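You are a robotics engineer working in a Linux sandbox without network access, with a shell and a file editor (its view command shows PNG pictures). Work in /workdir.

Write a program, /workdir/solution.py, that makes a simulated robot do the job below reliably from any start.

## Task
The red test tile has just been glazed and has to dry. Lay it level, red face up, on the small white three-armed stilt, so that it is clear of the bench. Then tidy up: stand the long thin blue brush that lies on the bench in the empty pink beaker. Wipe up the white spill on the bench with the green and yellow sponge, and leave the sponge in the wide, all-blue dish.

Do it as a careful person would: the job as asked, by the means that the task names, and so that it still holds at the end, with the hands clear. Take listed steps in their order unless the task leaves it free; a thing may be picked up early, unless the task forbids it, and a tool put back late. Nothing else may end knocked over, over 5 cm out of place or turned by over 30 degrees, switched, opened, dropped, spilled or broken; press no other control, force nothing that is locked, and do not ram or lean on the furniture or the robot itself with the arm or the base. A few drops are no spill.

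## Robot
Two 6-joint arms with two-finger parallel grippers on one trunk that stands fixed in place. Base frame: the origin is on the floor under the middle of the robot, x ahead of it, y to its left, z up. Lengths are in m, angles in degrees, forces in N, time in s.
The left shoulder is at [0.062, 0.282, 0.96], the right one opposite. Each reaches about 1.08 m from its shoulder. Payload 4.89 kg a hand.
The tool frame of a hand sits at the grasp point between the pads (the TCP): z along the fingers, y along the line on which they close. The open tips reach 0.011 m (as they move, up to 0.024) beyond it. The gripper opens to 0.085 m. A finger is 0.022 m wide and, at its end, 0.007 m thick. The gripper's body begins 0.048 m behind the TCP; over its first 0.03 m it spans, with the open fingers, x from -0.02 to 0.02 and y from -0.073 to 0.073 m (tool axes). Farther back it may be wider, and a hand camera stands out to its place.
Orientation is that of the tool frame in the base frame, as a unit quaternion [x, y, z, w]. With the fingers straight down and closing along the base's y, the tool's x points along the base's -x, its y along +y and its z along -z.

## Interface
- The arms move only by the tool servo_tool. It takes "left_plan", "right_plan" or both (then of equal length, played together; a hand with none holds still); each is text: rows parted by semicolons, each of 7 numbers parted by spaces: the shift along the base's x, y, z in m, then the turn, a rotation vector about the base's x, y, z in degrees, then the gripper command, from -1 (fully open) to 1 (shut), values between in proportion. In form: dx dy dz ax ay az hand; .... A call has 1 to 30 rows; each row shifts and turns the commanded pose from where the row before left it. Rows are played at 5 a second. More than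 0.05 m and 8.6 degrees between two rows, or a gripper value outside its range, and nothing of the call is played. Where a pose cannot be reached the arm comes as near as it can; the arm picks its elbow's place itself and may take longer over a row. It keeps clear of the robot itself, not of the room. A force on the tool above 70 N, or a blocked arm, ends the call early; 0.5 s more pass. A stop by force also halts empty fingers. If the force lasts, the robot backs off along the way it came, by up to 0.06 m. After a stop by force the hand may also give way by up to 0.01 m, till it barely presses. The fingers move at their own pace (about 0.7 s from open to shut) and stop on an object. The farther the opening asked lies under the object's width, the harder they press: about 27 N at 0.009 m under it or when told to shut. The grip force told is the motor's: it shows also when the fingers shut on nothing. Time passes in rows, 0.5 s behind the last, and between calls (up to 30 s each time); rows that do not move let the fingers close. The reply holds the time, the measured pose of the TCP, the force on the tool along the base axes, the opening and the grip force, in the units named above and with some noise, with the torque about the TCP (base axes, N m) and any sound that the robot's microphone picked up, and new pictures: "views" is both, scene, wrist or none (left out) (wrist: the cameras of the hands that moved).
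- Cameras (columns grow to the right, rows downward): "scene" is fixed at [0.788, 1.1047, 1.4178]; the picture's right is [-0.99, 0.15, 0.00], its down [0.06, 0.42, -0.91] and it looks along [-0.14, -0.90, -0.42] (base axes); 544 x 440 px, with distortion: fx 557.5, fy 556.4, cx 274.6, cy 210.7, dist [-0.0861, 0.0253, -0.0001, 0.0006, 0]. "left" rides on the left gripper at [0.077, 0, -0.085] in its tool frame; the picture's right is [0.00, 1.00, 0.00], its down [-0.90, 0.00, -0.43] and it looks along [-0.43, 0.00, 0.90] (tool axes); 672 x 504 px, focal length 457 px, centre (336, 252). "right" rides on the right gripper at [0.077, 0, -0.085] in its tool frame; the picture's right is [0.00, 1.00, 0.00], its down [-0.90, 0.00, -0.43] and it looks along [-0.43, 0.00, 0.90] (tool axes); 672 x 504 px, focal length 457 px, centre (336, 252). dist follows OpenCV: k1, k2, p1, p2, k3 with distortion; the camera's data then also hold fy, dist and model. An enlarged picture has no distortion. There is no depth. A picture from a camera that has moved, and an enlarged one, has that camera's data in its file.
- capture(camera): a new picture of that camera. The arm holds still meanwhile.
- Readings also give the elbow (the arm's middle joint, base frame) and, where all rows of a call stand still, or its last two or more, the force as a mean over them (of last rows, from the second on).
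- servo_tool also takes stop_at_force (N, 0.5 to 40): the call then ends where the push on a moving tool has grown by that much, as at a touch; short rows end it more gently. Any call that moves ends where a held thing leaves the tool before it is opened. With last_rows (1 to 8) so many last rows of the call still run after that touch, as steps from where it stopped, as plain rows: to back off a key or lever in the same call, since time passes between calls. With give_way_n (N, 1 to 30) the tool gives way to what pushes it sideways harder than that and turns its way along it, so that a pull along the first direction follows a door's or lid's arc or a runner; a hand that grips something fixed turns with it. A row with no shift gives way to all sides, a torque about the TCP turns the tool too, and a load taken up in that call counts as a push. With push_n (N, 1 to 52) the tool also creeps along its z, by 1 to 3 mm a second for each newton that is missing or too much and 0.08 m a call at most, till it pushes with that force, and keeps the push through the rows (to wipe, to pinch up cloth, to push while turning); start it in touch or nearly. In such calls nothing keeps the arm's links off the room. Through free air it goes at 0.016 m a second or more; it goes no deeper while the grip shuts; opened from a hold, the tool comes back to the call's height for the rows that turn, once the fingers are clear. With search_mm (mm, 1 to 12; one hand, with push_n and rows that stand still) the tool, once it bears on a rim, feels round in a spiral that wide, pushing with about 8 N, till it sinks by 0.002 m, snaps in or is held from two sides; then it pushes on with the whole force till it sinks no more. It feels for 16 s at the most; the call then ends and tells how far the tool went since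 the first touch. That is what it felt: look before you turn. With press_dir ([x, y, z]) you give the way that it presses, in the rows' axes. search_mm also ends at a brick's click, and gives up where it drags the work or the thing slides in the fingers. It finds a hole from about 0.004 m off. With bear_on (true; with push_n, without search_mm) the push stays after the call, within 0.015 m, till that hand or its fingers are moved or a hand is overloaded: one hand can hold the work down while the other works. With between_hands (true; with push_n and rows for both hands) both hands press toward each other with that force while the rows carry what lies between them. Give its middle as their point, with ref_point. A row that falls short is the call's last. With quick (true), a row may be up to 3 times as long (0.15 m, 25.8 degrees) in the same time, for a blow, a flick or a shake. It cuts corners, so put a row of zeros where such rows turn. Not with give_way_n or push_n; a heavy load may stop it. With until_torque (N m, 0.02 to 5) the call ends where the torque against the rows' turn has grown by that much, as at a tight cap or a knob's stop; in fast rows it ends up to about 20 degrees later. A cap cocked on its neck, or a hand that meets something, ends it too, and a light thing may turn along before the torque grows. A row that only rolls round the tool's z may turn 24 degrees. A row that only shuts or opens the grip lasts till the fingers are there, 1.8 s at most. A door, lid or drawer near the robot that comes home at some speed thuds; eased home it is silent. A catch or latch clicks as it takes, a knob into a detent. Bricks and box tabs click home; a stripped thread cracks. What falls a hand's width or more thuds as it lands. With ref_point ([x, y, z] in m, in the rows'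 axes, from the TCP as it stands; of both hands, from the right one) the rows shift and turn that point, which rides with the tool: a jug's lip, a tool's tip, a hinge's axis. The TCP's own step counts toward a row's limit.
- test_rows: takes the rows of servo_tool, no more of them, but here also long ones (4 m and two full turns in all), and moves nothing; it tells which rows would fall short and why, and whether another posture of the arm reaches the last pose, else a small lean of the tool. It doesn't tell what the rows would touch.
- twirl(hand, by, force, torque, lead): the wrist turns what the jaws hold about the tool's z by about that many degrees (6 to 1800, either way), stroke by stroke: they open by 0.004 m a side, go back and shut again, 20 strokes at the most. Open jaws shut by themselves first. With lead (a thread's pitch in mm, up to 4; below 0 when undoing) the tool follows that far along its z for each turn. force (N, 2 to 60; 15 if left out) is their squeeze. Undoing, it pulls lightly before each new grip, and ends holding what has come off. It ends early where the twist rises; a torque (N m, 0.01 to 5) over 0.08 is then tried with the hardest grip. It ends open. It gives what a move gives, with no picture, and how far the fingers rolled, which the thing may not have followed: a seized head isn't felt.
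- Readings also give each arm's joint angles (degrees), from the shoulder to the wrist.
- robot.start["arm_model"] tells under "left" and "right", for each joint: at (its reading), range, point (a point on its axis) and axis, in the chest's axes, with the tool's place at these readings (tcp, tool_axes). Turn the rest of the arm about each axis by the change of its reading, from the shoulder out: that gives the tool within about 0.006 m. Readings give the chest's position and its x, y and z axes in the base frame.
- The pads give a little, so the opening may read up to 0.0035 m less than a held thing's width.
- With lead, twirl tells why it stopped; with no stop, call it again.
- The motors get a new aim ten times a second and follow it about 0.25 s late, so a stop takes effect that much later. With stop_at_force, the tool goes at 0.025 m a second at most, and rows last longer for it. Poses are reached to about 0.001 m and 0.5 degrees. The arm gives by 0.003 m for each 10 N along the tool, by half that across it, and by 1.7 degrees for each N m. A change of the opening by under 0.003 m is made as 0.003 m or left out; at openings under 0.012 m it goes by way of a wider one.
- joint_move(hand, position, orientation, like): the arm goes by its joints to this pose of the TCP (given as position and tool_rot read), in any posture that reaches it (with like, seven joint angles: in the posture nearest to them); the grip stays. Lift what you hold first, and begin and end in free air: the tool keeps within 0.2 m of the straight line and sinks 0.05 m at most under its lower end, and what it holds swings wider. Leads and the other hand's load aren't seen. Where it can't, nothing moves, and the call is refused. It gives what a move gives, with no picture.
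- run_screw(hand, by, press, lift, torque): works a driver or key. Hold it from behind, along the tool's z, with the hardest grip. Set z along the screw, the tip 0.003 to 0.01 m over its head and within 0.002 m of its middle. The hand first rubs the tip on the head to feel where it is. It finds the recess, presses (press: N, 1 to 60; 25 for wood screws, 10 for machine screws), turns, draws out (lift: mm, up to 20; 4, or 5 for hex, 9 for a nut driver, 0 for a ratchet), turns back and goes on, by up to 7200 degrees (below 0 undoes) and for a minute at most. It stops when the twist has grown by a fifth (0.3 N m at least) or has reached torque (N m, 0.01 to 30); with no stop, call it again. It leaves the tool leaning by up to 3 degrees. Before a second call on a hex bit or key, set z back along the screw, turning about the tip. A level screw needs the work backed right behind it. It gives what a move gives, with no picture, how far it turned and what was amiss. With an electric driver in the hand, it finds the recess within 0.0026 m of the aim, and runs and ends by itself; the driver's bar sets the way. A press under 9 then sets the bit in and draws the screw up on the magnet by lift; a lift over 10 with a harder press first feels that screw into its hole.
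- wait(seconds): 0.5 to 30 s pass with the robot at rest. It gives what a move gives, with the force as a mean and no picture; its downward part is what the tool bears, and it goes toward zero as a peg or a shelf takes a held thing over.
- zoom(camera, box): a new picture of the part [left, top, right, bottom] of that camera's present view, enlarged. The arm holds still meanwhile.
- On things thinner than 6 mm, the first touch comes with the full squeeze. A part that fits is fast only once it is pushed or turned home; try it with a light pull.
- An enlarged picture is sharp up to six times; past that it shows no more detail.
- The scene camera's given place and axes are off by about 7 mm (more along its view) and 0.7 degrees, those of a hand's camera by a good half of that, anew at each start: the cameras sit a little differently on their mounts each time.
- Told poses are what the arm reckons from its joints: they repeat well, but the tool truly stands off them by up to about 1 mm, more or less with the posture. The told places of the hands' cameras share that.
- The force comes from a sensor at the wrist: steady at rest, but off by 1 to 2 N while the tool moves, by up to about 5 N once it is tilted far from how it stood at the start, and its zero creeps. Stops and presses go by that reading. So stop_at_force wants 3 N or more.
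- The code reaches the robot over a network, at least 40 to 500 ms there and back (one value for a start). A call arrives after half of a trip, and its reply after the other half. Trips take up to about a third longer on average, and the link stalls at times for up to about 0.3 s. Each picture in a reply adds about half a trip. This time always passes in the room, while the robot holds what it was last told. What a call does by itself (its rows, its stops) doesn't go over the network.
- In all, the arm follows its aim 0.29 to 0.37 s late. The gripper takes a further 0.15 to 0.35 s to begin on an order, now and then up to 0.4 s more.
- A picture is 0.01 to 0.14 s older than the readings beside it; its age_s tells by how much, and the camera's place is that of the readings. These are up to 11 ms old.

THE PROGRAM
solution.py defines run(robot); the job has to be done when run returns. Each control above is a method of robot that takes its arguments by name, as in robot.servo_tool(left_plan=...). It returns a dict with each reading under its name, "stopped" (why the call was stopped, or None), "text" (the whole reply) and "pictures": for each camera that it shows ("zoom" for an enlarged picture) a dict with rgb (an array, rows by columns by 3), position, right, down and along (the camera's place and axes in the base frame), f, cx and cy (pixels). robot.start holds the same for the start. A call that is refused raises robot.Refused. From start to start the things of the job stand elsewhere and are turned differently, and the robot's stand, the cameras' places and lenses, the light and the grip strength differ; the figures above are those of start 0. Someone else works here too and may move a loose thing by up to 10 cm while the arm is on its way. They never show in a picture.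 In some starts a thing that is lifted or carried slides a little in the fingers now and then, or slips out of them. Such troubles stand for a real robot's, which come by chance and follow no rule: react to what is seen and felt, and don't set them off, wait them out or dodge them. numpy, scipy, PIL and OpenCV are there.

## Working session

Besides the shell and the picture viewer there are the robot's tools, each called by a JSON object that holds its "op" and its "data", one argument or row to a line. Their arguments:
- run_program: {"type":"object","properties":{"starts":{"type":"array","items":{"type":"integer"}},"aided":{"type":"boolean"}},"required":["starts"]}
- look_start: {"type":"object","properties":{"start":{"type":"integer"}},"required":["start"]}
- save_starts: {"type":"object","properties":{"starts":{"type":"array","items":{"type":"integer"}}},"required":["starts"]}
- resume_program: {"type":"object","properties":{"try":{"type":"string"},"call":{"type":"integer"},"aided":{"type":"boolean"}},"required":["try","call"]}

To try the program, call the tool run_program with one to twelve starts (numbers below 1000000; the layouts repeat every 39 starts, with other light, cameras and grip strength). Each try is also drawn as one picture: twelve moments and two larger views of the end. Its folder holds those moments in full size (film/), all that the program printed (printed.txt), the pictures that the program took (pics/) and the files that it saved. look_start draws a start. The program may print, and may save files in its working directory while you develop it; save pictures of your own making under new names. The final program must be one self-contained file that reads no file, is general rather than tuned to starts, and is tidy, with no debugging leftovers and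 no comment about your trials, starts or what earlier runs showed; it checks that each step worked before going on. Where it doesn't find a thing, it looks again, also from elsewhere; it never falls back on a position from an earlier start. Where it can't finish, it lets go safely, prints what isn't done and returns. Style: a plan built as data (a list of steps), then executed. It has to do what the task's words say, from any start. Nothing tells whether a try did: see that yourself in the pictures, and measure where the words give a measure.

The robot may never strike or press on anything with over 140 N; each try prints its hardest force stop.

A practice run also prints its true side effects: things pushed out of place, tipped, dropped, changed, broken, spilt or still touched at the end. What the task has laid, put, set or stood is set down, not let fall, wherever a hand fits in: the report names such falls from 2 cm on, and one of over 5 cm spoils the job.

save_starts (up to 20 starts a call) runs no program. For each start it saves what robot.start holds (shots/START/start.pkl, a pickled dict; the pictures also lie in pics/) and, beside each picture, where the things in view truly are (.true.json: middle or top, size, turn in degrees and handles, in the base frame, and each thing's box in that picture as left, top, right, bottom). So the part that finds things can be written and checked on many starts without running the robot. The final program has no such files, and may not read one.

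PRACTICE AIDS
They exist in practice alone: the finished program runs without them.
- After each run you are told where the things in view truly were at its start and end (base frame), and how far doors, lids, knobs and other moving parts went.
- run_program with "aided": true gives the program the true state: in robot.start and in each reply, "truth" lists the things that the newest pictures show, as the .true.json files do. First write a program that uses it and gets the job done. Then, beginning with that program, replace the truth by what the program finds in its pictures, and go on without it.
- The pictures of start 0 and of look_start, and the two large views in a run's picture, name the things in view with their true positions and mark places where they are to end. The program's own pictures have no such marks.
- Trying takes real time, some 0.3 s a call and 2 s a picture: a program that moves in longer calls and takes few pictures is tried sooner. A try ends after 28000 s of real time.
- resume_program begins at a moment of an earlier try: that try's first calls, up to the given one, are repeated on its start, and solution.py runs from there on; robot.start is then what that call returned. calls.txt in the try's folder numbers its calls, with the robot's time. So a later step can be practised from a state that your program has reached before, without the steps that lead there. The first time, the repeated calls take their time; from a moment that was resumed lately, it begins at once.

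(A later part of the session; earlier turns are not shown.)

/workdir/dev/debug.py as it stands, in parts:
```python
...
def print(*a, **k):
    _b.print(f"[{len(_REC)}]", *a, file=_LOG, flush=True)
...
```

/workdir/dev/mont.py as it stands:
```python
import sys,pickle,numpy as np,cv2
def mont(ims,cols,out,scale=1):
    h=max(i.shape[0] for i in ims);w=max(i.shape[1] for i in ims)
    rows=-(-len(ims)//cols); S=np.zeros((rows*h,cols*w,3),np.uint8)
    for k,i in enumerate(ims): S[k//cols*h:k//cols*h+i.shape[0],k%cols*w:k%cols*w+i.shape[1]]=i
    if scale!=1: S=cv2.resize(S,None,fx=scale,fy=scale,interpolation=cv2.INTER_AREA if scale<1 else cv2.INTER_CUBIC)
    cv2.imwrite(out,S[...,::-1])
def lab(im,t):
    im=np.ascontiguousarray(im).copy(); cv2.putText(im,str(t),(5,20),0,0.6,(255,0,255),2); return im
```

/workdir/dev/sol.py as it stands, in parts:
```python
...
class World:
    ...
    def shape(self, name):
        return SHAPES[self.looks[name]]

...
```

View /workdir/view/a.png

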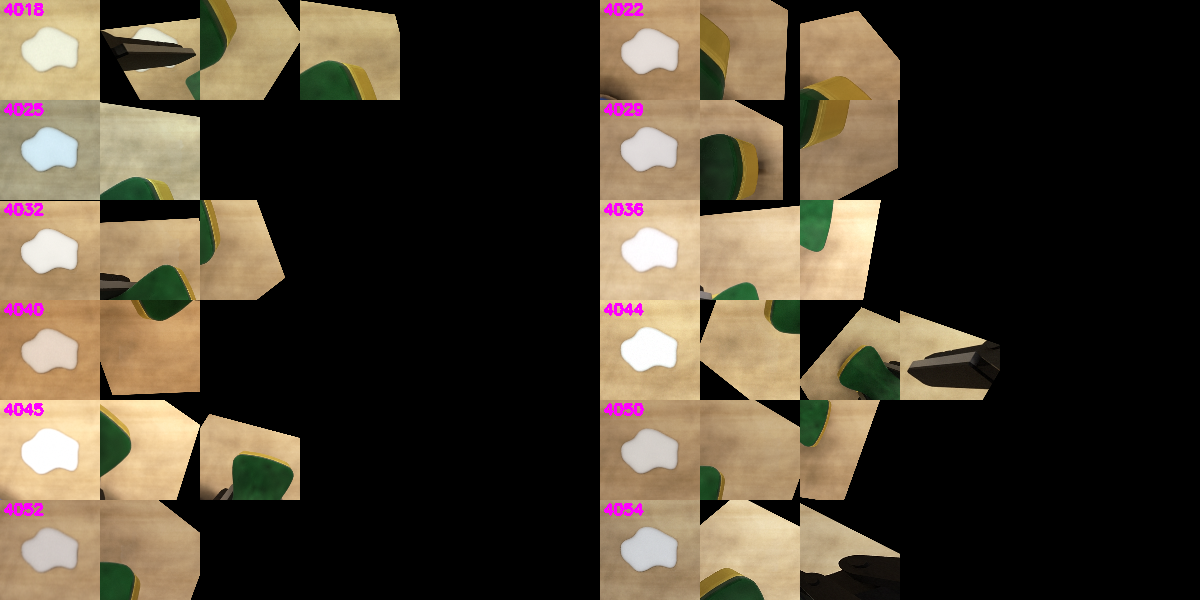

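{"op": "run_program", "data": {
  "starts": [5031,5034,5037,5040,5043,5046,5050,5053,5056,5059,5063,5066]
}}

```text
start 5031: the program ran to its end; ended at 378 s after 200 calls; force stops 0; side effects: none; picture: runs/052_start5031/film.png
truly, at the start (base frame, m): glaze test tile middle [0.669, 0.079, 0.884], turned -122.0 degrees; kiln stilt middle [0.834, 0.019, 0.884], turned 128.0 degrees; underglaze brush middle [0.853, 0.349, 0.884], turned -7.0 degrees; bisque beaker middle [0.732, 0.555, 0.932], turned -137.0 degrees; sponge middle [0.947, 0.136, 0.897]; stoneware dish middle [0.89, -0.378, 0.895], turned -172.0 degrees; powdered enamel plaque middle [0.714, 0.28, 0.882], turned -80.0 degrees
truly, at the end (base frame, m): glaze test tile middle [0.839, 0.014, 0.892], turned -135.0 degrees; kiln stilt middle [0.834, 0.019, 0.884], turned 128.0 degrees; underglaze brush middle [0.758, 0.553, 0.974], turned -13.0 degrees; bisque beaker middle [0.732, 0.555, 0.932], turned -137.0 degrees; sponge middle [0.891, -0.379, 0.907]; stoneware dish middle [0.89, -0.378, 0.895], turned -172.0 degrees
truly, parts that move: clay extruder ram slides from 0 (shut) to 75 (open) mm: -0 at the start, -0 to -0 on the way, -0 at the end; clay bench stamps drawer slides from 0 (shut) to 317 (open) mm: 0 at the start, 0 to 0 on the way, 0 at the end; clay extruder lever turns from 0 (shut) to 70 (open) degrees: -0 at the start, -0 to -0 on the way, -0 at the end; tile press lever turns from 0 (shut) to 70 (open) degrees: -0 at the start, -0 to -0 on the way, -0 at the end; tile press ram slides from 0 (shut) to 60 (open) mm: -0 at the start, -0 to -0 on the way, -0 at the end; banding wheel top turns from 0 (shut) to 360 (open) degrees: -0 at the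 start, -0 to -0 on the way, -0 at the end; clay bench tests drawer slides from 0 (shut) to 317 (open) mm: 0 at the start, 0 to 0 on the way, 0 at the end; clay bench cloths drawer slides from 0 (shut) to 317 (open) mm: 0 at the start, 0 to 0 on the way, 0 at the end

start 5034: the program ran to its end; ended at 317 s after 178 calls; force stops 0; side effects: none; picture: runs/052_start5034/film.png
truly, at the start (base frame, m): glaze test tile middle [0.645, -0.042, 0.884], turned -82.0 degrees; kiln stilt middle [0.818, -0.004, 0.884], turned -77.0 degrees; underglaze brush middle [0.755, 0.117, 0.884], turned -81.0 degrees; bisque beaker middle [0.616, 0.478, 0.932], turned -90.0 degrees; sponge middle [0.876, 0.155, 0.896]; stoneware dish middle [0.845, -0.433, 0.895], turned 43.0 degrees
truly, at the end (base frame, m): glaze test tile middle [0.815, 0.005, 0.892], turned -1.0 degrees; underglaze brush middle [0.598, 0.497, 0.974], turned 121.0 degrees; bisque beaker middle [0.616, 0.478, 0.932], turned -90.0 degrees; sponge middle [0.845, -0.431, 0.907]; stoneware dish middle [0.845, -0.433, 0.895], turned 43.0 degrees; clay slug middle [0.63, -0.55, 0.902], turned -90.0 degrees
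truly, parts that move: clay extruder ram slides from 0 (shut) to 75 (open) mm: -0 at the start, -0 to -0 on the way, -0 at the end; clay extruder lever turns from 0 (shut) to 70 (open) degrees: -0 at the start, -0 to -0 on the way, -0 at the end; clay bench stamps drawer slides from 0 (shut) to 317 (open) mm: 0 at the start, 0 to 0 on the way, 0 at the end; tile press lever turns from 0 (shut) to 70 (open) degrees: -0 at the start, -0 to -0 on the way, -0 at the end; tile press ram slides from 0 (shut) to 60 (open) mm: -0 at the start, -0 to -0 on the way, -0 at the end; pug mill lid turns from 0 (shut) to 100 (open) degrees: -0 at the start, -0 to -0 on the way, -0 at the end; clay bench cloths drawer slides from 0 (shut) to 317 (open) mm: 0 at the start, 0 to 0 on the way, 0 at the end; banding wheel top turns from 0 (shut) to 360 (open) degrees: -0 at the start, -0 to -0 on the way, -0 at the end

start 5037: the program ran to its end; ended at 336 s after 202 calls; force stops 0; side effects: none; picture: runs/052_start5037/film.png
truly, at the start (base frame, m): glaze test tile middle [0.646, -0.005, 0.884], turned -108.0 degrees; kiln stilt middle [0.773, 0.149, 0.884], turned -58.0 degrees; underglaze brush middle [0.869, 0.083, 0.884], turned 85.0 degrees; bisque beaker middle [0.77, 0.503, 0.932], turned -99.0 degrees; sponge middle [0.969, 0.009, 0.896]; stoneware dish middle [0.887, -0.28, 0.895], turned -164.0 degrees; powdered enamel plaque middle [0.697, 0.23, 0.882], turned -80.0 degrees
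truly, at the end (base frame, m): glaze test tile middle [0.769, 0.154, 0.892], turned -150.0 degrees; kiln stilt middle [0.773, 0.149, 0.884], turned -58.0 degrees; underglaze brush middle [0.693, 0.538, 0.949], turned 159.0 degrees; bisque beaker middle [0.77, 0.503, 0.932], turned -99.0 degrees; sponge middle [0.887, -0.28, 0.907]; stoneware dish middle [0.887, -0.28, 0.895], turned -164.0 degrees; clay slug middle [0.63, -0.5, 0.902], turned -90.0 degrees
truly, parts that move: clay extruder ram slides from 0 (shut) to 75 (open) mm: -0 at the start, -0 to -0 on the way, -0 at the end; clay extruder lever turns from 0 (shut) to 70 (open) degrees: -0 at the start, -0 to -0 on the way, -0 at the end; clay bench stamps drawer slides from 0 (shut) to 317 (open) mm: 0 at the start, 0 to 0 on the way, 0 at the end; tile press lever turns from 0 (shut) to 70 (open) degrees: -0 at the start, -0 to -0 on the way, -0 at the end; tile press ram slides from 0 (shut) to 60 (open) mm: -0 at the start, -0 to -0 on the way, -0 at the end; banding wheel top turns from 0 (shut) to 360 (open) degrees: -0 at the start, -0 to -0 on the way, -0 at the end; clay bench sponges drawer slides from 0 (shut) to 317 (open) mm: 0 at the start, 0 to 0 on the way, 0 at the end; clay bench cloths drawer slides from 0 (shut) to 317 (open) mm: 0 at the start, 0 to 0 on the way, 0 at the end

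start 5040: the program ran to its end; ended at 369 s after 176 calls; force stops 0; side effects: none; picture: runs/052_start5040/film.png
truly, at the start (base frame, m): glaze test tile middle [0.587, -0.109, 0.884], turned 137.0 degrees; kiln stilt middle [0.636, 0.024, 0.884], turned 90.0 degrees; underglaze brush middle [0.783, 0.13, 0.884], turned 66.0 degrees; bisque beaker middle [0.726, 0.394, 0.932], turned 89.0 degrees; sponge middle [0.829, -0.097, 0.896]; stoneware dish middle [0.85, -0.418, 0.895], turned -150.0 degrees; underglaze pan middle [0.706, -0.38, 0.89], turned -90.0 degrees; clay slug middle [0.63, -0.55, 0.902], turned -90.0 degrees
truly, at the end (base frame, m): glaze test tile middle [0.636, 0.019, 0.892], turned 120.0 degrees; underglaze brush middle [0.75, 0.402, 0.973], turned 17.0 degrees; bisque beaker middle [0.726, 0.394, 0.932], turned 89.0 degrees; sponge middle [0.848, -0.416, 0.907]; stoneware dish middle [0.85, -0.418, 0.895], turned -150.0 degrees; clay slug middle [0.63, -0.55, 0.902], turned -90.0 degrees
truly, parts that move: clay extruder ram slides from 0 (shut) to 75 (open) mm: -0 at the start, -0 to -0 on the way, -0 at the end; clay extruder lever turns from 0 (shut) to 70 (open) degrees: -0 at the start, -0 to -0 on the way, -0 at the end; clay bench stamps drawer slides from 0 (shut) to 317 (open) mm: 0 at the start, 0 to 0 on the way, 0 at the end; tile press lever turns from 0 (shut) to 70 (open) degrees: -0 at the start, -0 to -0 on the way, -0 at the end; tile press ram slides from 0 (shut) to 60 (open) mm: -0 at the start, -0 to -0 on the way, -0 at the end; pug mill lid turns from 0 (shut) to 100 (open) degrees: -0 at the start, -0 to -0 on the way, -0 at the end; clay bench cloths drawer slides from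 0 (shut) to 317 (open) mm: 0 at the start, 0 to 0 on the way, 0 at the end; banding wheel top turns from 0 (shut) to 360 (open) degrees: -0 at the start, -0 to -0 on the way, -0 at the end

start 5043: the program ran to its end; ended at 368 s after 239 calls; force stops 0; side effects: none; picture: runs/052_start5043/film.png
truly, at the start (base frame, m): glaze test tile middle [0.785, -0.08, 0.884], turned -7.0 degrees; kiln stilt middle [0.701, -0.01, 0.884], turned 169.0 degrees; underglaze brush middle [0.97, 0.139, 0.884], turned -92.0 degrees; bisque beaker middle [0.809, 0.404, 0.932], turned 95.0 degrees; sponge middle [0.86, 0.078, 0.896]; stoneware dish middle [0.878, -0.417, 0.895], turned -71.0 degrees; powdered enamel plaque middle [0.699, 0.18, 0.882], turned -80.0 degrees
truly, at the end (base frame, m): glaze test tile middle [0.708, -0.012, 0.892], turned 15.0 degrees; underglaze brush middle [0.81, 0.378, 0.972], turned -89.0 degrees; bisque beaker middle [0.809, 0.404, 0.932], turned 95.0 degrees; sponge middle [0.879, -0.42, 0.907]; stoneware dish middle [0.878, -0.417, 0.895], turned -71.0 degrees
truly, parts that move: clay extruder ram slides from 0 (shut) to 75 (open) mm: -0 at the start, -0 to -0 on the way, -0 at the end; clay bench stamps drawer slides from 0 (shut) to 317 (open) mm: 0 at the start, 0 to 0 on the way, 0 at the end; clay extruder lever turns from 0 (shut) to 70 (open) degrees: -0 at the start, -0 to -0 on the way, -0 at the end; tile press lever turns from 0 (shut) to 70 (open) degrees: -0 at the start, -0 to -0 on the way, -0 at the end; tile press ram slides from 0 (shut) to 60 (open) mm: -0 at the start, -0 to -0 on the way, -0 at the end; clay bench cloths drawer slides from 0 (shut) to 317 (open) mm: 0 at the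 start, 0 to 0 on the way, 0 at the end; banding wheel top turns from 0 (shut) to 360 (open) degrees: -0 at the start, -0 to -0 on the way, -0 at the end; pug mill lid turns from 0 (shut) to 100 (open) degrees: -0 at the start, -0 to -0 on the way, -0 at the end

start 5046: the program ran to its end; ended at 291 s after 178 calls; force stops 0; side effects: none; picture: runs/052_start5046/film.png
truly, at the start (base frame, m): glaze test tile middle [0.792, 0.125, 0.884], turned -100.0 degrees; kiln stilt middle [0.586, 0.06, 0.884], turned -173.0 degrees; underglaze brush middle [0.831, 0.299, 0.884], turned 86.0 degrees; bisque beaker middle [0.605, 0.46, 0.932], turned -94.0 degrees; sponge middle [0.695, 0.132, 0.896]; stoneware dish middle [0.842, -0.364, 0.895], turned 142.0 degrees; underglaze pan middle [0.693, -0.28, 0.89], turned -90.0 degrees; clay slug middle [0.63, -0.45, 0.902], turned -90.0 degrees
truly, at the end (base frame, m): glaze test tile middle [0.594, 0.061, 0.892], turned -105.0 degrees; underglaze brush middle [0.587, 0.48, 0.974], turned 121.0 degrees; bisque beaker middle [0.605, 0.46, 0.932], turned -94.0 degrees; sponge middle [0.842, -0.363, 0.907]; stoneware dish middle [0.842, -0.364, 0.895], turned 142.0 degrees; clay slug middle [0.63, -0.45, 0.902], turned -90.0 degrees
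truly, parts that move: clay extruder ram slides from 0 (shut) to 75 (open) mm: -0 at the start, -0 to -0 on the way, -0 at the end; clay extruder lever turns from 0 (shut) to 70 (open) degrees: -0 at the start, -0 to -0 on the way, -0 at the end; clay bench stamps drawer slides from 0 (shut) to 317 (open) mm: 0 at the start, 0 to 0 on the way, 0 at the end; tile press lever turns from 0 (shut) to 70 (open) degrees: -0 at the start, -0 to -0 on the way, -0 at the end; tile press ram slides from 0 (shut) to 60 (open) mm: -0 at the start, -0 to -0 on the way, -0 at the end; banding wheel top turns from 0 (shut) to 360 (open) degrees: -0 at the start, -0 to -0 on the way, -0 at the end; clay bench sponges drawer slides from 0 (shut) to 317 (open) mm: 0 at the start, 0 to 0 on the way, 0 at the end; clay bench cloths drawer slides from 0 (shut) to 317 (open) mm: 0 at the start, 0 to 0 on the way, 0 at the end

start 5050: the program ran to its end; ended at 379 s after 213 calls; force stops 0; side effects: none; picture: runs/052_start5050/film.png
truly, at the start (base frame, m): glaze test tile middle [0.844, -0.068, 0.884], turned -43.0 degrees; kiln stilt middle [0.625, 0.063, 0.884], turned -120.0 degrees; underglaze brush middle [0.921, 0.219, 0.884], turned -162.0 degrees; bisque beaker middle [0.694, 0.349, 0.932], turned 19.0 degrees; sponge middle [1.038, -0.044, 0.896]; stoneware dish middle [0.98, -0.326, 0.895], turned -176.0 degrees; powdered enamel plaque middle [0.705, 0.18, 0.882], turned -80.0 degrees
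truly, at the end (base frame, m): glaze test tile middle [0.63, 0.07, 0.892], turned -45.0 degrees; kiln stilt middle [0.625, 0.063, 0.884], turned -120.0 degrees; underglaze brush middle [0.682, 0.325, 0.973], turned -106.0 degrees; bisque beaker middle [0.694, 0.349, 0.932], turned 19.0 degrees; sponge middle [0.98, -0.325, 0.907]; stoneware dish middle [0.98, -0.326, 0.895], turned -176.0 degrees; clay slug middle [0.63, -0.55, 0.902], turned -90.0 degrees
truly, parts that move: clay extruder ram slides from 0 (shut) to 75 (open) mm: -0 at the start, -0 to -0 on the way, -0 at the end; clay extruder lever turns from 0 (shut) to 70 (open) degrees: -0 at the start, -0 to -0 on the way, -0 at the end; clay bench stamps drawer slides from 0 (shut) to 317 (open) mm: 0 at the start, 0 to 0 on the way, 0 at the end; tile press lever turns from 0 (shut) to 70 (open) degrees: -0 at the start, -0 to -0 on the way, -0 at the end; tile press ram slides from 0 (shut) to 60 (open) mm: -0 at the start, -0 to -0 on the way, -0 at the end; pug mill lid turns from 0 (shut) to 100 (open) degrees: -0 at the start, -0 to -0 on the way, -0 at the end; clay bench cloths drawer slides from 0 (shut) to 317 (open) mm: 0 at the start, 0 to 0 on the way, 0 at the end; banding wheel top turns from 0 (shut) to 360 (open) degrees: -0 at the start, -0 to -0 on the way, -0 at the end

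start 5053: the program ran to its end; ended at 369 s after 200 calls; force stops 0; side effects: none; picture: runs/052_start5053/film.png
truly, at the start (base frame, m): glaze test tile middle [0.54, 0.165, 0.884], turned 147.0 degrees; kiln stilt middle [0.641, 0.033, 0.884], turned -116.0 degrees; underglaze brush middle [0.809, 0.256, 0.884], turned -94.0 degrees; bisque beaker middle [0.666, 0.555, 0.932], turned 167.0 degrees; sponge middle [0.842, 0.087, 0.896]; stoneware dish middle [0.828, -0.237, 0.895], turned -14.0 degrees; powdered enamel plaque middle [0.608, 0.28, 0.882], turned -80.0 degrees
truly, at the end (base frame, m): glaze test tile middle [0.644, 0.039, 0.892], turned 150.0 degrees; underglaze brush middle [0.676, 0.531, 0.974], turned -76.0 degrees; bisque beaker middle [0.666, 0.555, 0.932], turned 167.0 degrees; sponge middle [0.83, -0.237, 0.907]; stoneware dish middle [0.828, -0.237, 0.895], turned -14.0 degrees; clay slug middle [0.58, -0.45, 0.902], turned -90.0 degrees; clay scrap middle [0.65, -0.55, 0.907], turned -90.0 degrees
truly, parts that move: clay extruder ram slides from 0 (shut) to 75 (open) mm: -0 at the start, -0 to -0 on the way, -0 at the end; clay extruder lever turns from 0 (shut) to 70 (open) degrees: -0 at the start, -0 to -0 on the way, -0 at the end; tile press lever turns from 0 (shut) to 70 (open) degrees: -0 at the start, -0 to -0 on the way, -0 at the end; clay bench stamps drawer slides from 0 (shut) to 317 (open) mm: 0 at the start, 0 to 0 on the way, 0 at the end; tile press ram slides from 0 (shut) to 60 (open) mm: -0 at the start, -0 to -0 on the way, -0 at the end; pug mill lid turns from 0 (shut) to 100 (open) degrees: -0 at the start, -0 to -0 on the way, -0 at the end; banding wheel top turns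 from 0 (shut) to 360 (open) degrees: -0 at the start, -0 to -0 on the way, -0 at the end; clay bench sponges drawer slides from 0 (shut) to 317 (open) mm: 0 at the start, 0 to 0 on the way, 0 at the end

start 5056: the program ran to its end; ended at 482 s after 257 calls; force stops 0; side effects: none; picture: runs/052_start5056/film.png
truly, at the start (base frame, m): glaze test tile middle [0.733, 0.036, 0.884], turned -10.0 degrees; kiln stilt middle [0.647, 0.337, 0.884], turned -65.0 degrees; underglaze brush middle [0.877, 0.188, 0.884], turned -86.0 degrees; bisque beaker middle [0.83, 0.454, 0.932], turned 172.0 degrees; sponge middle [1.007, 0.011, 0.896]; stoneware dish middle [0.895, -0.383, 0.895], turned -79.0 degrees
truly, at the end (base frame, m): glaze test tile middle [0.645, 0.345, 0.892], turned 15.0 degrees; kiln stilt middle [0.648, 0.337, 0.884], turned -65.0 degrees; underglaze brush middle [0.851, 0.44, 0.973], turned -29.0 degrees; bisque beaker middle [0.83, 0.454, 0.932], turned 172.0 degrees; sponge middle [0.895, -0.382, 0.907]; stoneware dish middle [0.895, -0.383, 0.895], turned -79.0 degrees
truly, parts that move: clay extruder ram slides from 0 (shut) to 75 (open) mm: -0 at the start, -0 to -0 on the way, -0 at the end; clay bench stamps drawer slides from 0 (shut) to 317 (open) mm: 0 at the start, 0 to 0 on the way, 0 at the end; clay extruder lever turns from 0 (shut) to 70 (open) degrees: -0 at the start, -0 to -0 on the way, -0 at the end; tile press lever turns from 0 (shut) to 70 (open) degrees: -0 at the start, -0 to -0 on the way, -0 at the end; tile press ram slides from 0 (shut) to 60 (open) mm: -0 at the start, -0 to -0 on the way, -0 at the end; banding wheel top turns from 0 (shut) to 360 (open) degrees: -0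 at the start, -0 to -0 on the way, -0 at the end; clay bench sponges drawer slides from 0 (shut) to 317 (open) mm: 0 at the start, 0 to 0 on the way, 0 at the end; clay bench cloths drawer slides from 0 (shut) to 317 (open) mm: 0 at the start, 0 to 0 on the way, 0 at the end
Trouble: the left hand did not get to its pose (stopped in row 1 (left hand): the held thing left the tool; the commanded pose is now the measured one).

start 5059: the program ran to its end; ended at 395 s after 220 calls; force stops 0; side effects: none; picture: runs/052_start5059/film.png
truly, at the start (base frame, m): glaze test tile middle [0.415, -0.012, 0.884], turned -159.0 degrees; kiln stilt middle [0.344, 0.071, 0.884], turned 77.0 degrees; underglaze brush middle [0.548, 0.124, 0.884], turned 69.0 degrees; bisque beaker middle [0.452, 0.448, 0.932], turned 86.0 degrees; sponge middle [0.852, -0.023, 0.896]; stoneware dish middle [0.62, -0.34, 0.895], turned 4.0 degrees; tile press lever middle [0.743, 0.058, 1.233], turned to -0.0 degrees (shut 0.0, open 70.0); clay extruder ram middle [0.76, -0.18, 1.156], slid to -0.0 (shut 0.0, open 0.075); clay extruder lever middle [0.751, -0.222, 1.328], turned to -0.0 degrees (shut 0.0, open 70.0); powdered enamel plaque middle [0.45, 0.18, 0.882], turned -80.0 degrees; tile press ram middle [0.765, 0.1, 1.009], slid to -0.0 (shut 0.0, open 0.06); underglaze pan middle [0.48, -0.38, 0.89], turned -90.0 degrees
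truly, at the end (base frame, m): glaze test tile middle [0.342, 0.063, 0.892], turned 180.0 degrees; underglaze brush middle [0.442, 0.471, 0.973], turned 120.0 degrees; bisque beaker middle [0.452, 0.448, 0.932], turned 86.0 degrees; sponge middle [0.622, -0.34, 0.907]; stoneware dish middle [0.62, -0.34, 0.895], turned 4.0 degrees; clay slug middle [0.38, -0.55, 0.902], turned -90.0 degrees; underglaze pan middle [0.48, -0.38, 0.89], turned -90.0 degrees; clay scrap middle [0.45, -0.65, 0.907], turned -90.0 degrees; stoneware clay lump middle [0.45, 0.7, 0.934]; terracotta clay lump middle [0.6, 0.68, 0.934]
truly, parts that move: tile press lever turns from 0 (shut) to 70 (open) degrees: -0 at the start, -0 to -0 on the way, -0 at the end; clay extruder ram slides from 0 (shut) to 75 (open) mm: -0 at the start, -0 to -0 on the way, -0 at the end; clay extruder lever turns from 0 (shut) to 70 (open) degrees: -0 at the start, -0 to -0 on the way, -0 at the end; tile press ram slides from 0 (shut) to 60 (open) mm: -0 at the start, -0 to -0 on the way, -0 at the end; pug mill lid turns from 0 (shut) to 100 (open) degrees: -0 at the start, -0 to -0 on the way, -0 at the end; banding wheel top turns from 0 (shut) to 360 (open) degrees: -0 at the start, -0 to -0 on the way, -0 at the end; clay bench cloths drawer slides from 0 (shut) to 317 (open) mm: 0 at the start, 0 to 0 on the way, 0 at the end; clay bench tools drawer slides from 0 (shut) to 317 (open) mm: 0 at the start, 0 to 0 on the way, 0 at the end

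start 5063: the program ran to its end; ended at 289 s after 175 calls; force stops 0; side effects: none; picture: runs/052_start5063/film.png
truly, at the start (base frame, m): glaze test tile middle [0.68, -0.003, 0.884], turned 26.0 degrees; kiln stilt middle [0.717, 0.172, 0.884], turned 139.0 degrees; underglaze brush middle [0.829, 0.198, 0.884], turned -53.0 degrees; bisque beaker middle [0.657, 0.389, 0.932], turned 99.0 degrees; sponge middle [0.899, 0.01, 0.896]; stoneware dish middle [0.814, -0.48, 0.895], turned -89.0 degrees
truly, at the end (base frame, m): glaze test tile middle [0.723, 0.168, 0.892], turned 75.0 degrees; underglaze brush middle [0.645, 0.366, 0.974], turned -105.0 degrees; bisque beaker middle [0.657, 0.389, 0.932], turned 99.0 degrees; sponge middle [0.815, -0.478, 0.907]; stoneware dish middle [0.814, -0.48, 0.895], turned -89.0 degrees; clay slug middle [0.63, -0.55, 0.902], turned -90.0 degrees
truly, parts that move: clay extruder ram slides from 0 (shut) to 75 (open) mm: -0 at the start, -0 to -0 on the way, -0 at the end; clay extruder lever turns from 0 (shut) to 70 (open) degrees: -0 at the start, -0 to -0 on the way, -0 at the end; clay bench stamps drawer slides from 0 (shut) to 317 (open) mm: 0 at the start, 0 to 0 on the way, 0 at the end; tile press lever turns from 0 (shut) to 70 (open) degrees: -0 at the start, -0 to -0 on the way, -0 at the end; tile press ram slides from 0 (shut) to 60 (open) mm: -0 at the start, -0 to -0 on the way, -0 at the end; pug mill lid turns from 0 (shut) to 100 (open) degrees: -0 at the start, -0 to -0 on the way, -0 at the end; clay bench cloths drawer slides from 0 (shut) to 317 (open) mm: 0 at the start, 0 to 0 on the way, 0 at the end; banding wheel top turns from 0 (shut) to 360 (open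) degrees: -0 at the start, -0 to -0 on the way, -0 at the end

start 5066: the program ran to its end; ended at 428 s after 253 calls; force stops 0; side effects: none; picture: runs/052_start5066/film.png
truly, at the start (base frame, m): glaze test tile middle [0.683, 0.038, 0.884], turned 51.0 degrees; kiln stilt middle [0.57, 0.184, 0.884], turned 91.0 degrees; underglaze brush middle [0.873, 0.029, 0.884], turned -25.0 degrees; bisque beaker middle [0.765, 0.478, 0.932], turned 25.0 degrees; sponge middle [0.901, 0.158, 0.896]; stoneware dish middle [0.787, -0.425, 0.895], turned 5.0 degrees; underglaze pan middle [0.66, -0.313, 0.89], turned -90.0 degrees
truly, at the end (base frame, m): glaze test tile middle [0.57, 0.177, 0.892], turned 46.0 degrees; underglaze brush middle [0.789, 0.466, 0.973], turned -18.0 degrees; bisque beaker middle [0.765, 0.478, 0.932], turned 25.0 degrees; sponge middle [0.79, -0.425, 0.907]; stoneware dish middle [0.787, -0.425, 0.895], turned 5.0 degrees; clay slug middle [0.63, -0.5, 0.902], turned -90.0 degrees
truly, parts that move: clay extruder ram slides from 0 (shut) to 75 (open) mm: -0 at the start, -0 to -0 on the way, -0 at the end; clay extruder lever turns from 0 (shut) to 70 (open) degrees: -0 at the start, -0 to -0 on the way, -0 at the end; clay bench stamps drawer slides from 0 (shut) to 317 (open) mm: 0 at the start, 0 to 0 on the way, 0 at the end; tile press lever turns from 0 (shut) to 70 (open) degrees: -0 at the start, -0 to -0 on the way, -0 at the end; tile press ram slides from 0 (shut) to 60 (open) mm: -0 at the start, -0 to -0 on the way, -0 at the end; pug mill lid turns from 0 (shut) to 100 (open) degrees: -0 at the start, -0 to -0 on the way, -0 at the end; banding wheel top turns from 0 (shut) to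 360 (open) degrees: -0 at the start, -0 to -0 on the way, -0 at the end; clay bench sponges drawer slides from 0 (shut) to 317 (open) mm: 0 at the start, 0 to 0 on the way, 0 at the end
Trouble: the left hand did not get to its pose (stopped in row 5 (left hand): the held thing left the tool; the commanded pose is now the measured one).
```

View /workdir/runs/052_start5037/film.png

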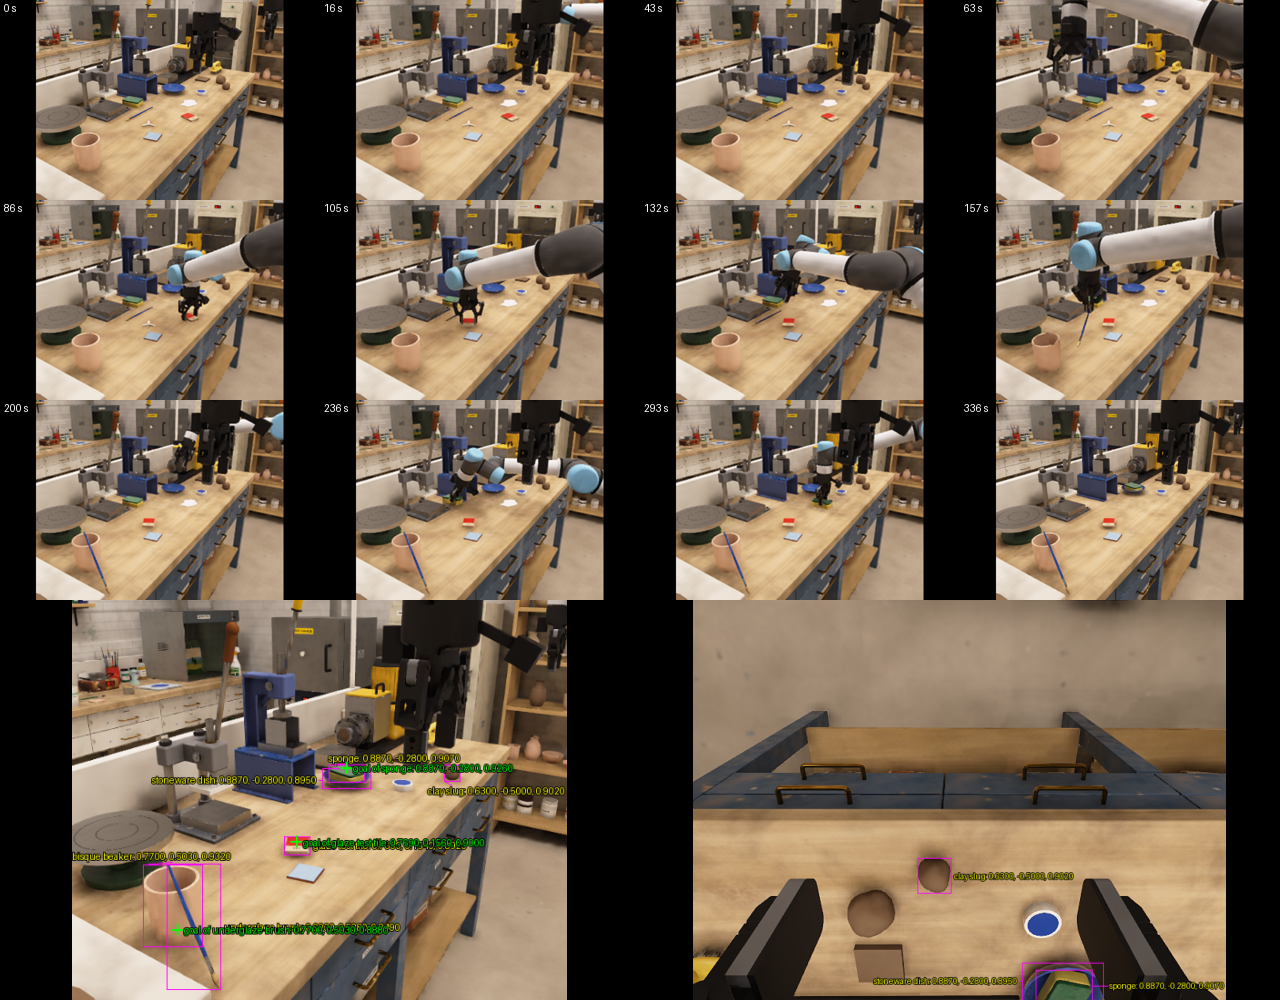

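```bash
cd /workdir/runs/052_start5037; cat printed.txt; cut -c1-60 calls.txt | sed -n 90,160p | tr '\n' ';'; ls pics | grep png | tr '\n' ' '
```

```text
90 136.9 s servo_tool;91 138.0 s wait;92 138.0 s capture;93 139.5 s servo_tool;94 141.2 s servo_tool;95 143.9 s servo_tool;96 144.8 s servo_tool;97 146.8 s servo_tool;98 148.7 s servo_tool;99 149.8 s wait;100 152.5 s servo_tool;101 152.6 s zoom;102 154.1 s servo_tool;103 154.2 s zoom;104 155.6 s servo_tool;105 155.7 s zoom;106 157.2 s servo_tool;107 157.2 s zoom;108 158.7 s servo_tool;109 158.8 s zoom;110 161.0 s servo_tool;111 162.1 s wait;112 162.2 s capture;113 165.9 s servo_tool;114 167.0 s wait;115 167.9 s servo_tool;116 168.0 s zoom;117 173.5 s servo_tool;118 177.0 s servo_tool;119 177.1 s zoom;120 178.9 s servo_tool;121 182.1 s servo_tool;122 184.0 s servo_tool;123 185.3 s servo_tool;124 187.6 s servo_tool;125 188.7 s wait;126 188.8 s capture;127 191.9 s servo_tool;128 195.4 s servo_tool;129 196.5 s wait;130 196.6 s capture;131 199.5 s servo_tool;132 200.6 s wait;133 200.7 s capture;134 205.8 s servo_tool;135 210.3 s servo_tool;136 211.4 s wait;137 211.5 s capture;138 216.1 s servo_tool;139 217.2 s wait;140 217.3 s capture;141 220.8 s servo_tool;142 224.3 s servo_tool;143 228.8 s servo_tool;144 232.0 s servo_tool;145 234.6 s servo_tool;146 236.3 s servo_tool;147 243.0 s servo_tool;148 245.8 s servo_tool;149 247.5 s servo_tool;150 249.9 s servo_tool;151 251.8 s servo_tool;152 253.6 s servo_tool;153 256.0 s servo_tool;154 257.1 s wait;155 257.1 s capture;156 258.7 s servo_tool;157 259.8 s wait;158 259.9 s capture;159 261.7 s servo_tool;160 262.8 s servo_tool;000_left.png 000_right.png 000_scene.png 005_left.png 010_right.png 013_right.png 017_right.png 020_right.png 024_right.png 029_right.png 034_right.png 038_right.png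 043_left.png 048_left.png 052_left.png 053_zoom.png 057_left.png 061_left.png 066_left.png 079_left.png 092_left.png 095_left.png 099_left.png 104_left.png 109_left.png 113_left.png 124_zoom.png 126_zoom.png 128_zoom.png 131_zoom.png 133_zoom.png 136_left.png 141_zoom.png 145_zoom.png 153_left.png 157_right.png 161_right.png 166_right.png 169_right.png 187_right.png 190_right.png 195_right.png 216_right.png 219_right.png 224_right.png 234_right.png 238_right.png 
```

```bash
cd /workdir/dev && python - <<'EOF'
import glob,cv2,numpy as np
from mont import *
d='/workdir/runs/052_start5037/pics/'
fs=['109_left','113_left','124_zoom','131_zoom','133_zoom','136_left','141_zoom','145_zoom','153_left']
ims=[]
for f in fs:
    im=cv2.imread(d+f+'.png')[...,::-1]; print(f,im.shape)
    s=min(672/im.shape[1],504/im.shape[0]); im=cv2.resize(im,None,fx=s,fy=s)
    c=np.zeros((504,672,3),np.uint8); c[:im.shape[0],:im.shape[1]]=im
    ims.append(lab(c,f))
mont(ims,3,'/workdir/view/rec.png',0.75)
EOF
```

```text
109_left (504, 672, 3)
113_left (504, 672, 3)
124_zoom (442, 544, 3)
131_zoom (442, 544, 3)
133_zoom (442, 544, 3)
136_left (504, 672, 3)
141_zoom (442, 544, 3)
145_zoom (442, 544, 3)
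153_left (504, 672, 3)
```

View /workdir/view/rec.png

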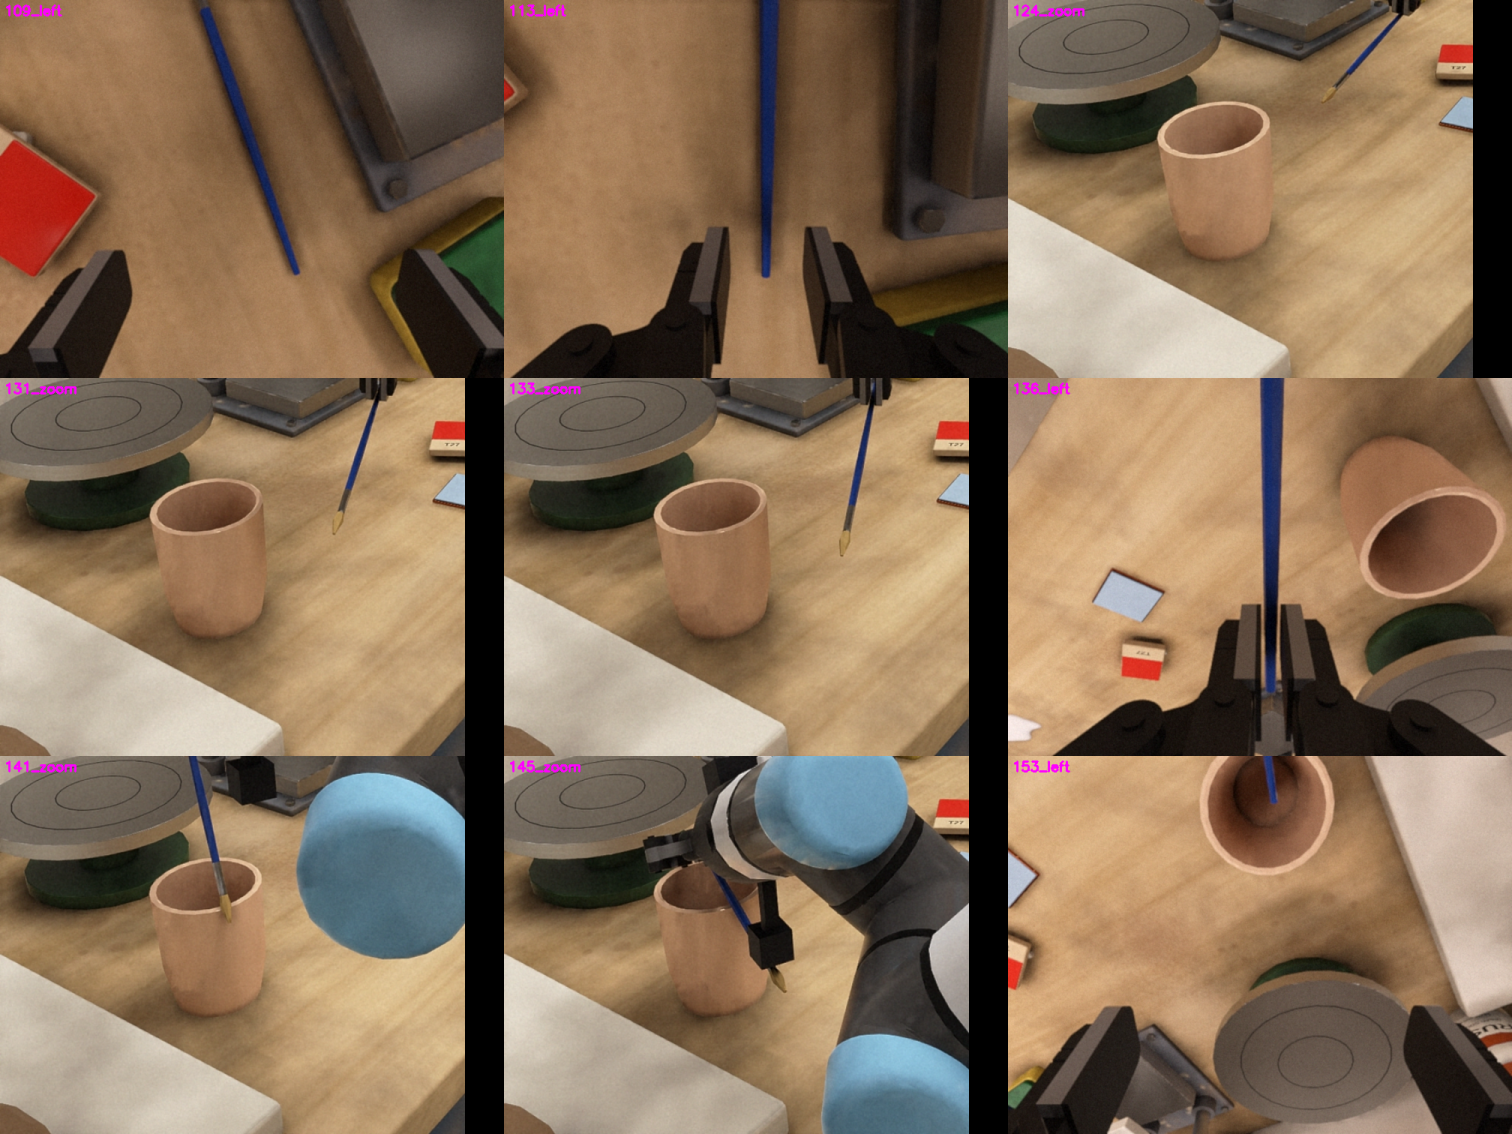

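```bash
cd /workdir/dev && cat offl.py t466.py; sed -n 1,120p parts/20_vision.py
```

```text
from sol import *
import glob,json
def pic(d,name):
    j=json.load(open(f'{d}/pics/{name}.json')); p={k:np.array(v) if isinstance(v,list) else v for k,v in j.items()}
    p['rgb']=cv2.imread(f'{d}/pics/{name}.png')[...,::-1].copy(); return p
def tool(p):
    A=np.column_stack([p[k] for k in('right','down','along')])@CAMERA_AXES.T
    A=Rotation.from_matrix(A).as_matrix(); return frame(A,p['position']-A@CAMERA_AT)
def errs(d):
    out={}
    for a in('left','right'):
        n=sorted(glob.glob(f'{d}/pics/*_{a}.png'))[1].split('/')[-1][:-4]; p=pic(d,n)
        out[a]=mount_error([pic(d,'000_'+a),p],tool(p))
    return out
def view(d,name,E,w=OPEN):
    p=pic(d,name); f=tool(p); return View(p,f[:3,:3]@E[name[4:]],moved_balls(f,front_balls(w)))
from offl import *
from tplan import setup
d='/workdir/runs/036_start466'; E=errs(d); print(E)
w=setup(37); W=w.world; print(W.anchor,{k:v.round(3).tolist() for k,v in W.places.items()})
print('extruder',find(SHAPES['extruder'],view(d,'020_right',E),around(W.anchor,.3),seeds=4))
W.anchor=find(SHAPES['extruder'],view(d,'020_right',E),around(W.anchor,.3),seeds=4)[0]
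W.places['tile']=W.places['stilt']; w.finished={'tile','stilt'}
for n,o in (('106_left',OPEN),('110_left',.026),('115_right',OPEN),('121_right',.026),('127_left',OPEN),('134_right',OPEN),('138_right',.026),('143_left',OPEN)):
    v=view(d,n,E,o); before=W.places['brush']
    for other in ('sponge',):
        if apart(W.places[other],before)<.2: print('   ',other,w.spot(v,other,around(before,.22)),W.looks[other],W.places[other].round(3))
    r=recognise('brush',v,around(before,.22)); ok=w.spot(v,'brush',around(before,.22))
    c=best_grip(W,w.arms,'brush',[goal_at('beaker',W.places['beaker'])])
    print(n,ok,W.places['brush'].round(4),round(r[2],2),'moved',round(float(apart(before,W.places['brush'])),4),c and (c[0].name,room_to_grip(W,c[0],'brush',c[1])[0].round(2),round(room_to_grip(W,c[0],'brush',c[1])[1],4)),pose_of(tool(pic(d,n))).round(2))
# ---------------------------------------------------------------- seeing

WOOD = np.array([0.80, 0.66, 0.45], np.float32)


def ramp(value, low, high):
    return np.clip((value - low) / (high - low), 0, 1)


COLOURS = {
    "red": lambda r, g, b: ramp((r - np.maximum(g, b)) / r, 0.25, 0.65),
    "blue": lambda r, g, b: ramp((b - r) / (b + r + 0.05), 0.02, 0.34),
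    "cool": lambda r, g, b: ramp((b - r) / (b + r + 0.05), -0.22, 0.12),
    "green": lambda r, g, b: ramp((g - np.maximum(r, b)) / (g + 0.03), -0.08, 0.20),
    "yellow": lambda r, g, b: ramp(1 - b / g, 0.36, 0.52) * ramp(g / r, 0.7, 0.8) * ramp(g / r, 1.2, 1.05),
    "white": lambda r, g, b: ramp(b / r, 0.62, 0.86) * ramp(b / r, 1.5, 1.2) * ramp(b, 0.35, 0.55),
    "pink": lambda r, g, b: (ramp((r - g) / (np.abs(r - b) + 0.03), 0.36, 0.54)
                             * ramp(g / r, 0.3, 0.45) * ramp(b / r, 0.95, 0.8)),
    "light": lambda r, g, b: np.log(g + b) / 0.22,
}


class View:
    """One picture, with colours taken relative to the bench's wood and what some balls hide left out."""

    def __init__(self, picture, eye_error=0.0, in_the_way=np.zeros((0, 4))):
        self.eye = picture["position"] + eye_error
        self.axes = np.column_stack([picture[key] for key in ("right", "down", "along")])
        self.focal, self.centre = picture["f"], np.array([picture["cx"], picture["cy"]]) - 0.5
        rgb = cv2.GaussianBlur(picture["rgb"].astype(np.float32) / 255, (0, 0), 0.6) + 0.01
        self.hidden = np.zeros(rgb.shape[:2], np.uint8)
        depths = np.maximum((in_the_way[:, :3] - self.eye) @ self.axes[:, 2], 0.02)
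        for pixel, radius in zip(self.project(in_the_way[:, :3]), in_the_way[:, 3] * self.focal / depths):
            cv2.circle(self.hidden, tuple(int(v) for v in pixel), int(radius * 1.1) + 2, 1, -1)
        r, g, b = np.moveaxis(rgb, -1, 0)
        woody = (r > 0.3) & (g > 0.7 * r) & (g < 1.02 * r) & (b > 0.35 * r) & (b < 0.9 * g)
        spots = self.cast(np.stack(np.indices(r.shape)[::-1], -1), BENCH)
        woody &= apart(spots, self.eye) < max(0.9, 3.5 * (self.eye[2] - BENCH - 0.15))
        self.rgb = rgb * WOOD / (np.median(rgb[woody], 0) if woody.mean() > 0.05 else WOOD)
        self.maps = {}

    def lowered(self, height):
        """The same view with the bench's level raised, for things that lie on something."""
        view = copy(self)
        view.eye = self.eye - height * UP
        return view

    def project(self, points):
        local = (points - self.eye) @ self.axes
        return self.centre + self.focal * local[..., :2] / np.maximum(local[..., 2:], 1e-3)

    def cast(self, pixels, height):
        """Where the rays through these pixels meet a level plane."""
        rays = (pixels - self.centre) / self.focal @ self.axes[:, :2].T + self.axes[:, 2]
        return self.eye + rays * (height - self.eye[2]) / np.minimum(rays[..., 2:], -1e-3)

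    def sample(self, colour, points):
        """How much of a colour shows at points; NaN where unseen."""
        if colour not in self.maps:
            amount = COLOURS[colour](*np.moveaxis(self.rgb, -1, 0))
            self.maps[colour] = np.where(self.hidden, np.nan, amount).astype(np.float32)
        pixels = np.clip(self.project(points), -10, 10000).astype(np.float32)
        rows = pixels.reshape(-1, *pixels.shape[-2:])
        return cv2.remap(self.maps[colour], rows, None, cv2.INTER_LINEAR, borderValue=np.nan).reshape(points.shape[:-1])

    def plan_view(self, colour, area, height, cell):
        """A colour seen from above over area (x0, x1, y0, y1): the cells' points and amounts."""
        x, y = np.meshgrid(np.arange(area[0], area[1], cell), np.arange(area[2], area[3], cell))
        points = np.dstack([x, y, np.full(x.shape, BENCH + height)])
        return points, self.sample(colour, points)

    def match(self, probes, frames):
        """How well probes fit in each of the frames (-1 to 1), and the share of them in sight."""
        fits, shares = [], []
        for probe in probes:
            more, less = located(frames, probe.more), located(frames, probe.less)
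            if probe.skirt:
                facing = dot(less - more, self.eye - more)[..., None] > 0
                more, less = (points - facing * probe.skirt * UP for points in (more, less))
            contrast = np.clip(self.sample(probe.colour, more) - self.sample(probe.colour, less), -1, 1)
            fits.append(np.nan_to_num(contrast).mean(-1))
            shares.append(np.isfinite(contrast).mean(-1))
        weights = [probe.weight for probe in probes]
        return np.average(fits, 0, weights), np.average(shares, 0, weights)


@dataclass
class Probe:
    """Pairs of points on a thing, one with more of a colour than the other.

    skirt is how far the colour runs down those sides that face the camera.
    """
    colour: str
    weight: float
    more: np.ndarray
    less: np.ndarray
    skirt: float = 0.0


def edge(colour, weight, points, outward, inside, outside=None, skirt=0.0):
    """A probe across an edge, with more of the colour inside than outside."""
    more = np.vstack([points - outward * depth for depth in inside])
    less = np.vstack([points + outward * depth for depth in outside or inside])
    return Probe(colour, weight, more, less, skirt)


def outline(corners, height, count, closed=True):
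    """Points along an anticlockwise polygon, and the outward direction at each."""
    corners = np.column_stack([corners, np.full(len(corners), height)])
    sides = list(zip(corners, np.roll(corners, -1, 0)))[:None if closed else -1]
    points = np.vstack([line(a, b, count + 2)[1:-1] for a, b in sides])
    outward = np.repeat([np.cross(b - a, UP) / np.linalg.norm(b - a) for a, b in sides], count, 0)
    return points, outward


def rectangle(x0, x1, half):
    return [(x1, half), (x0, half), (x0, -half), (x1, -half)]


def circle(radius, height, count=24):
```

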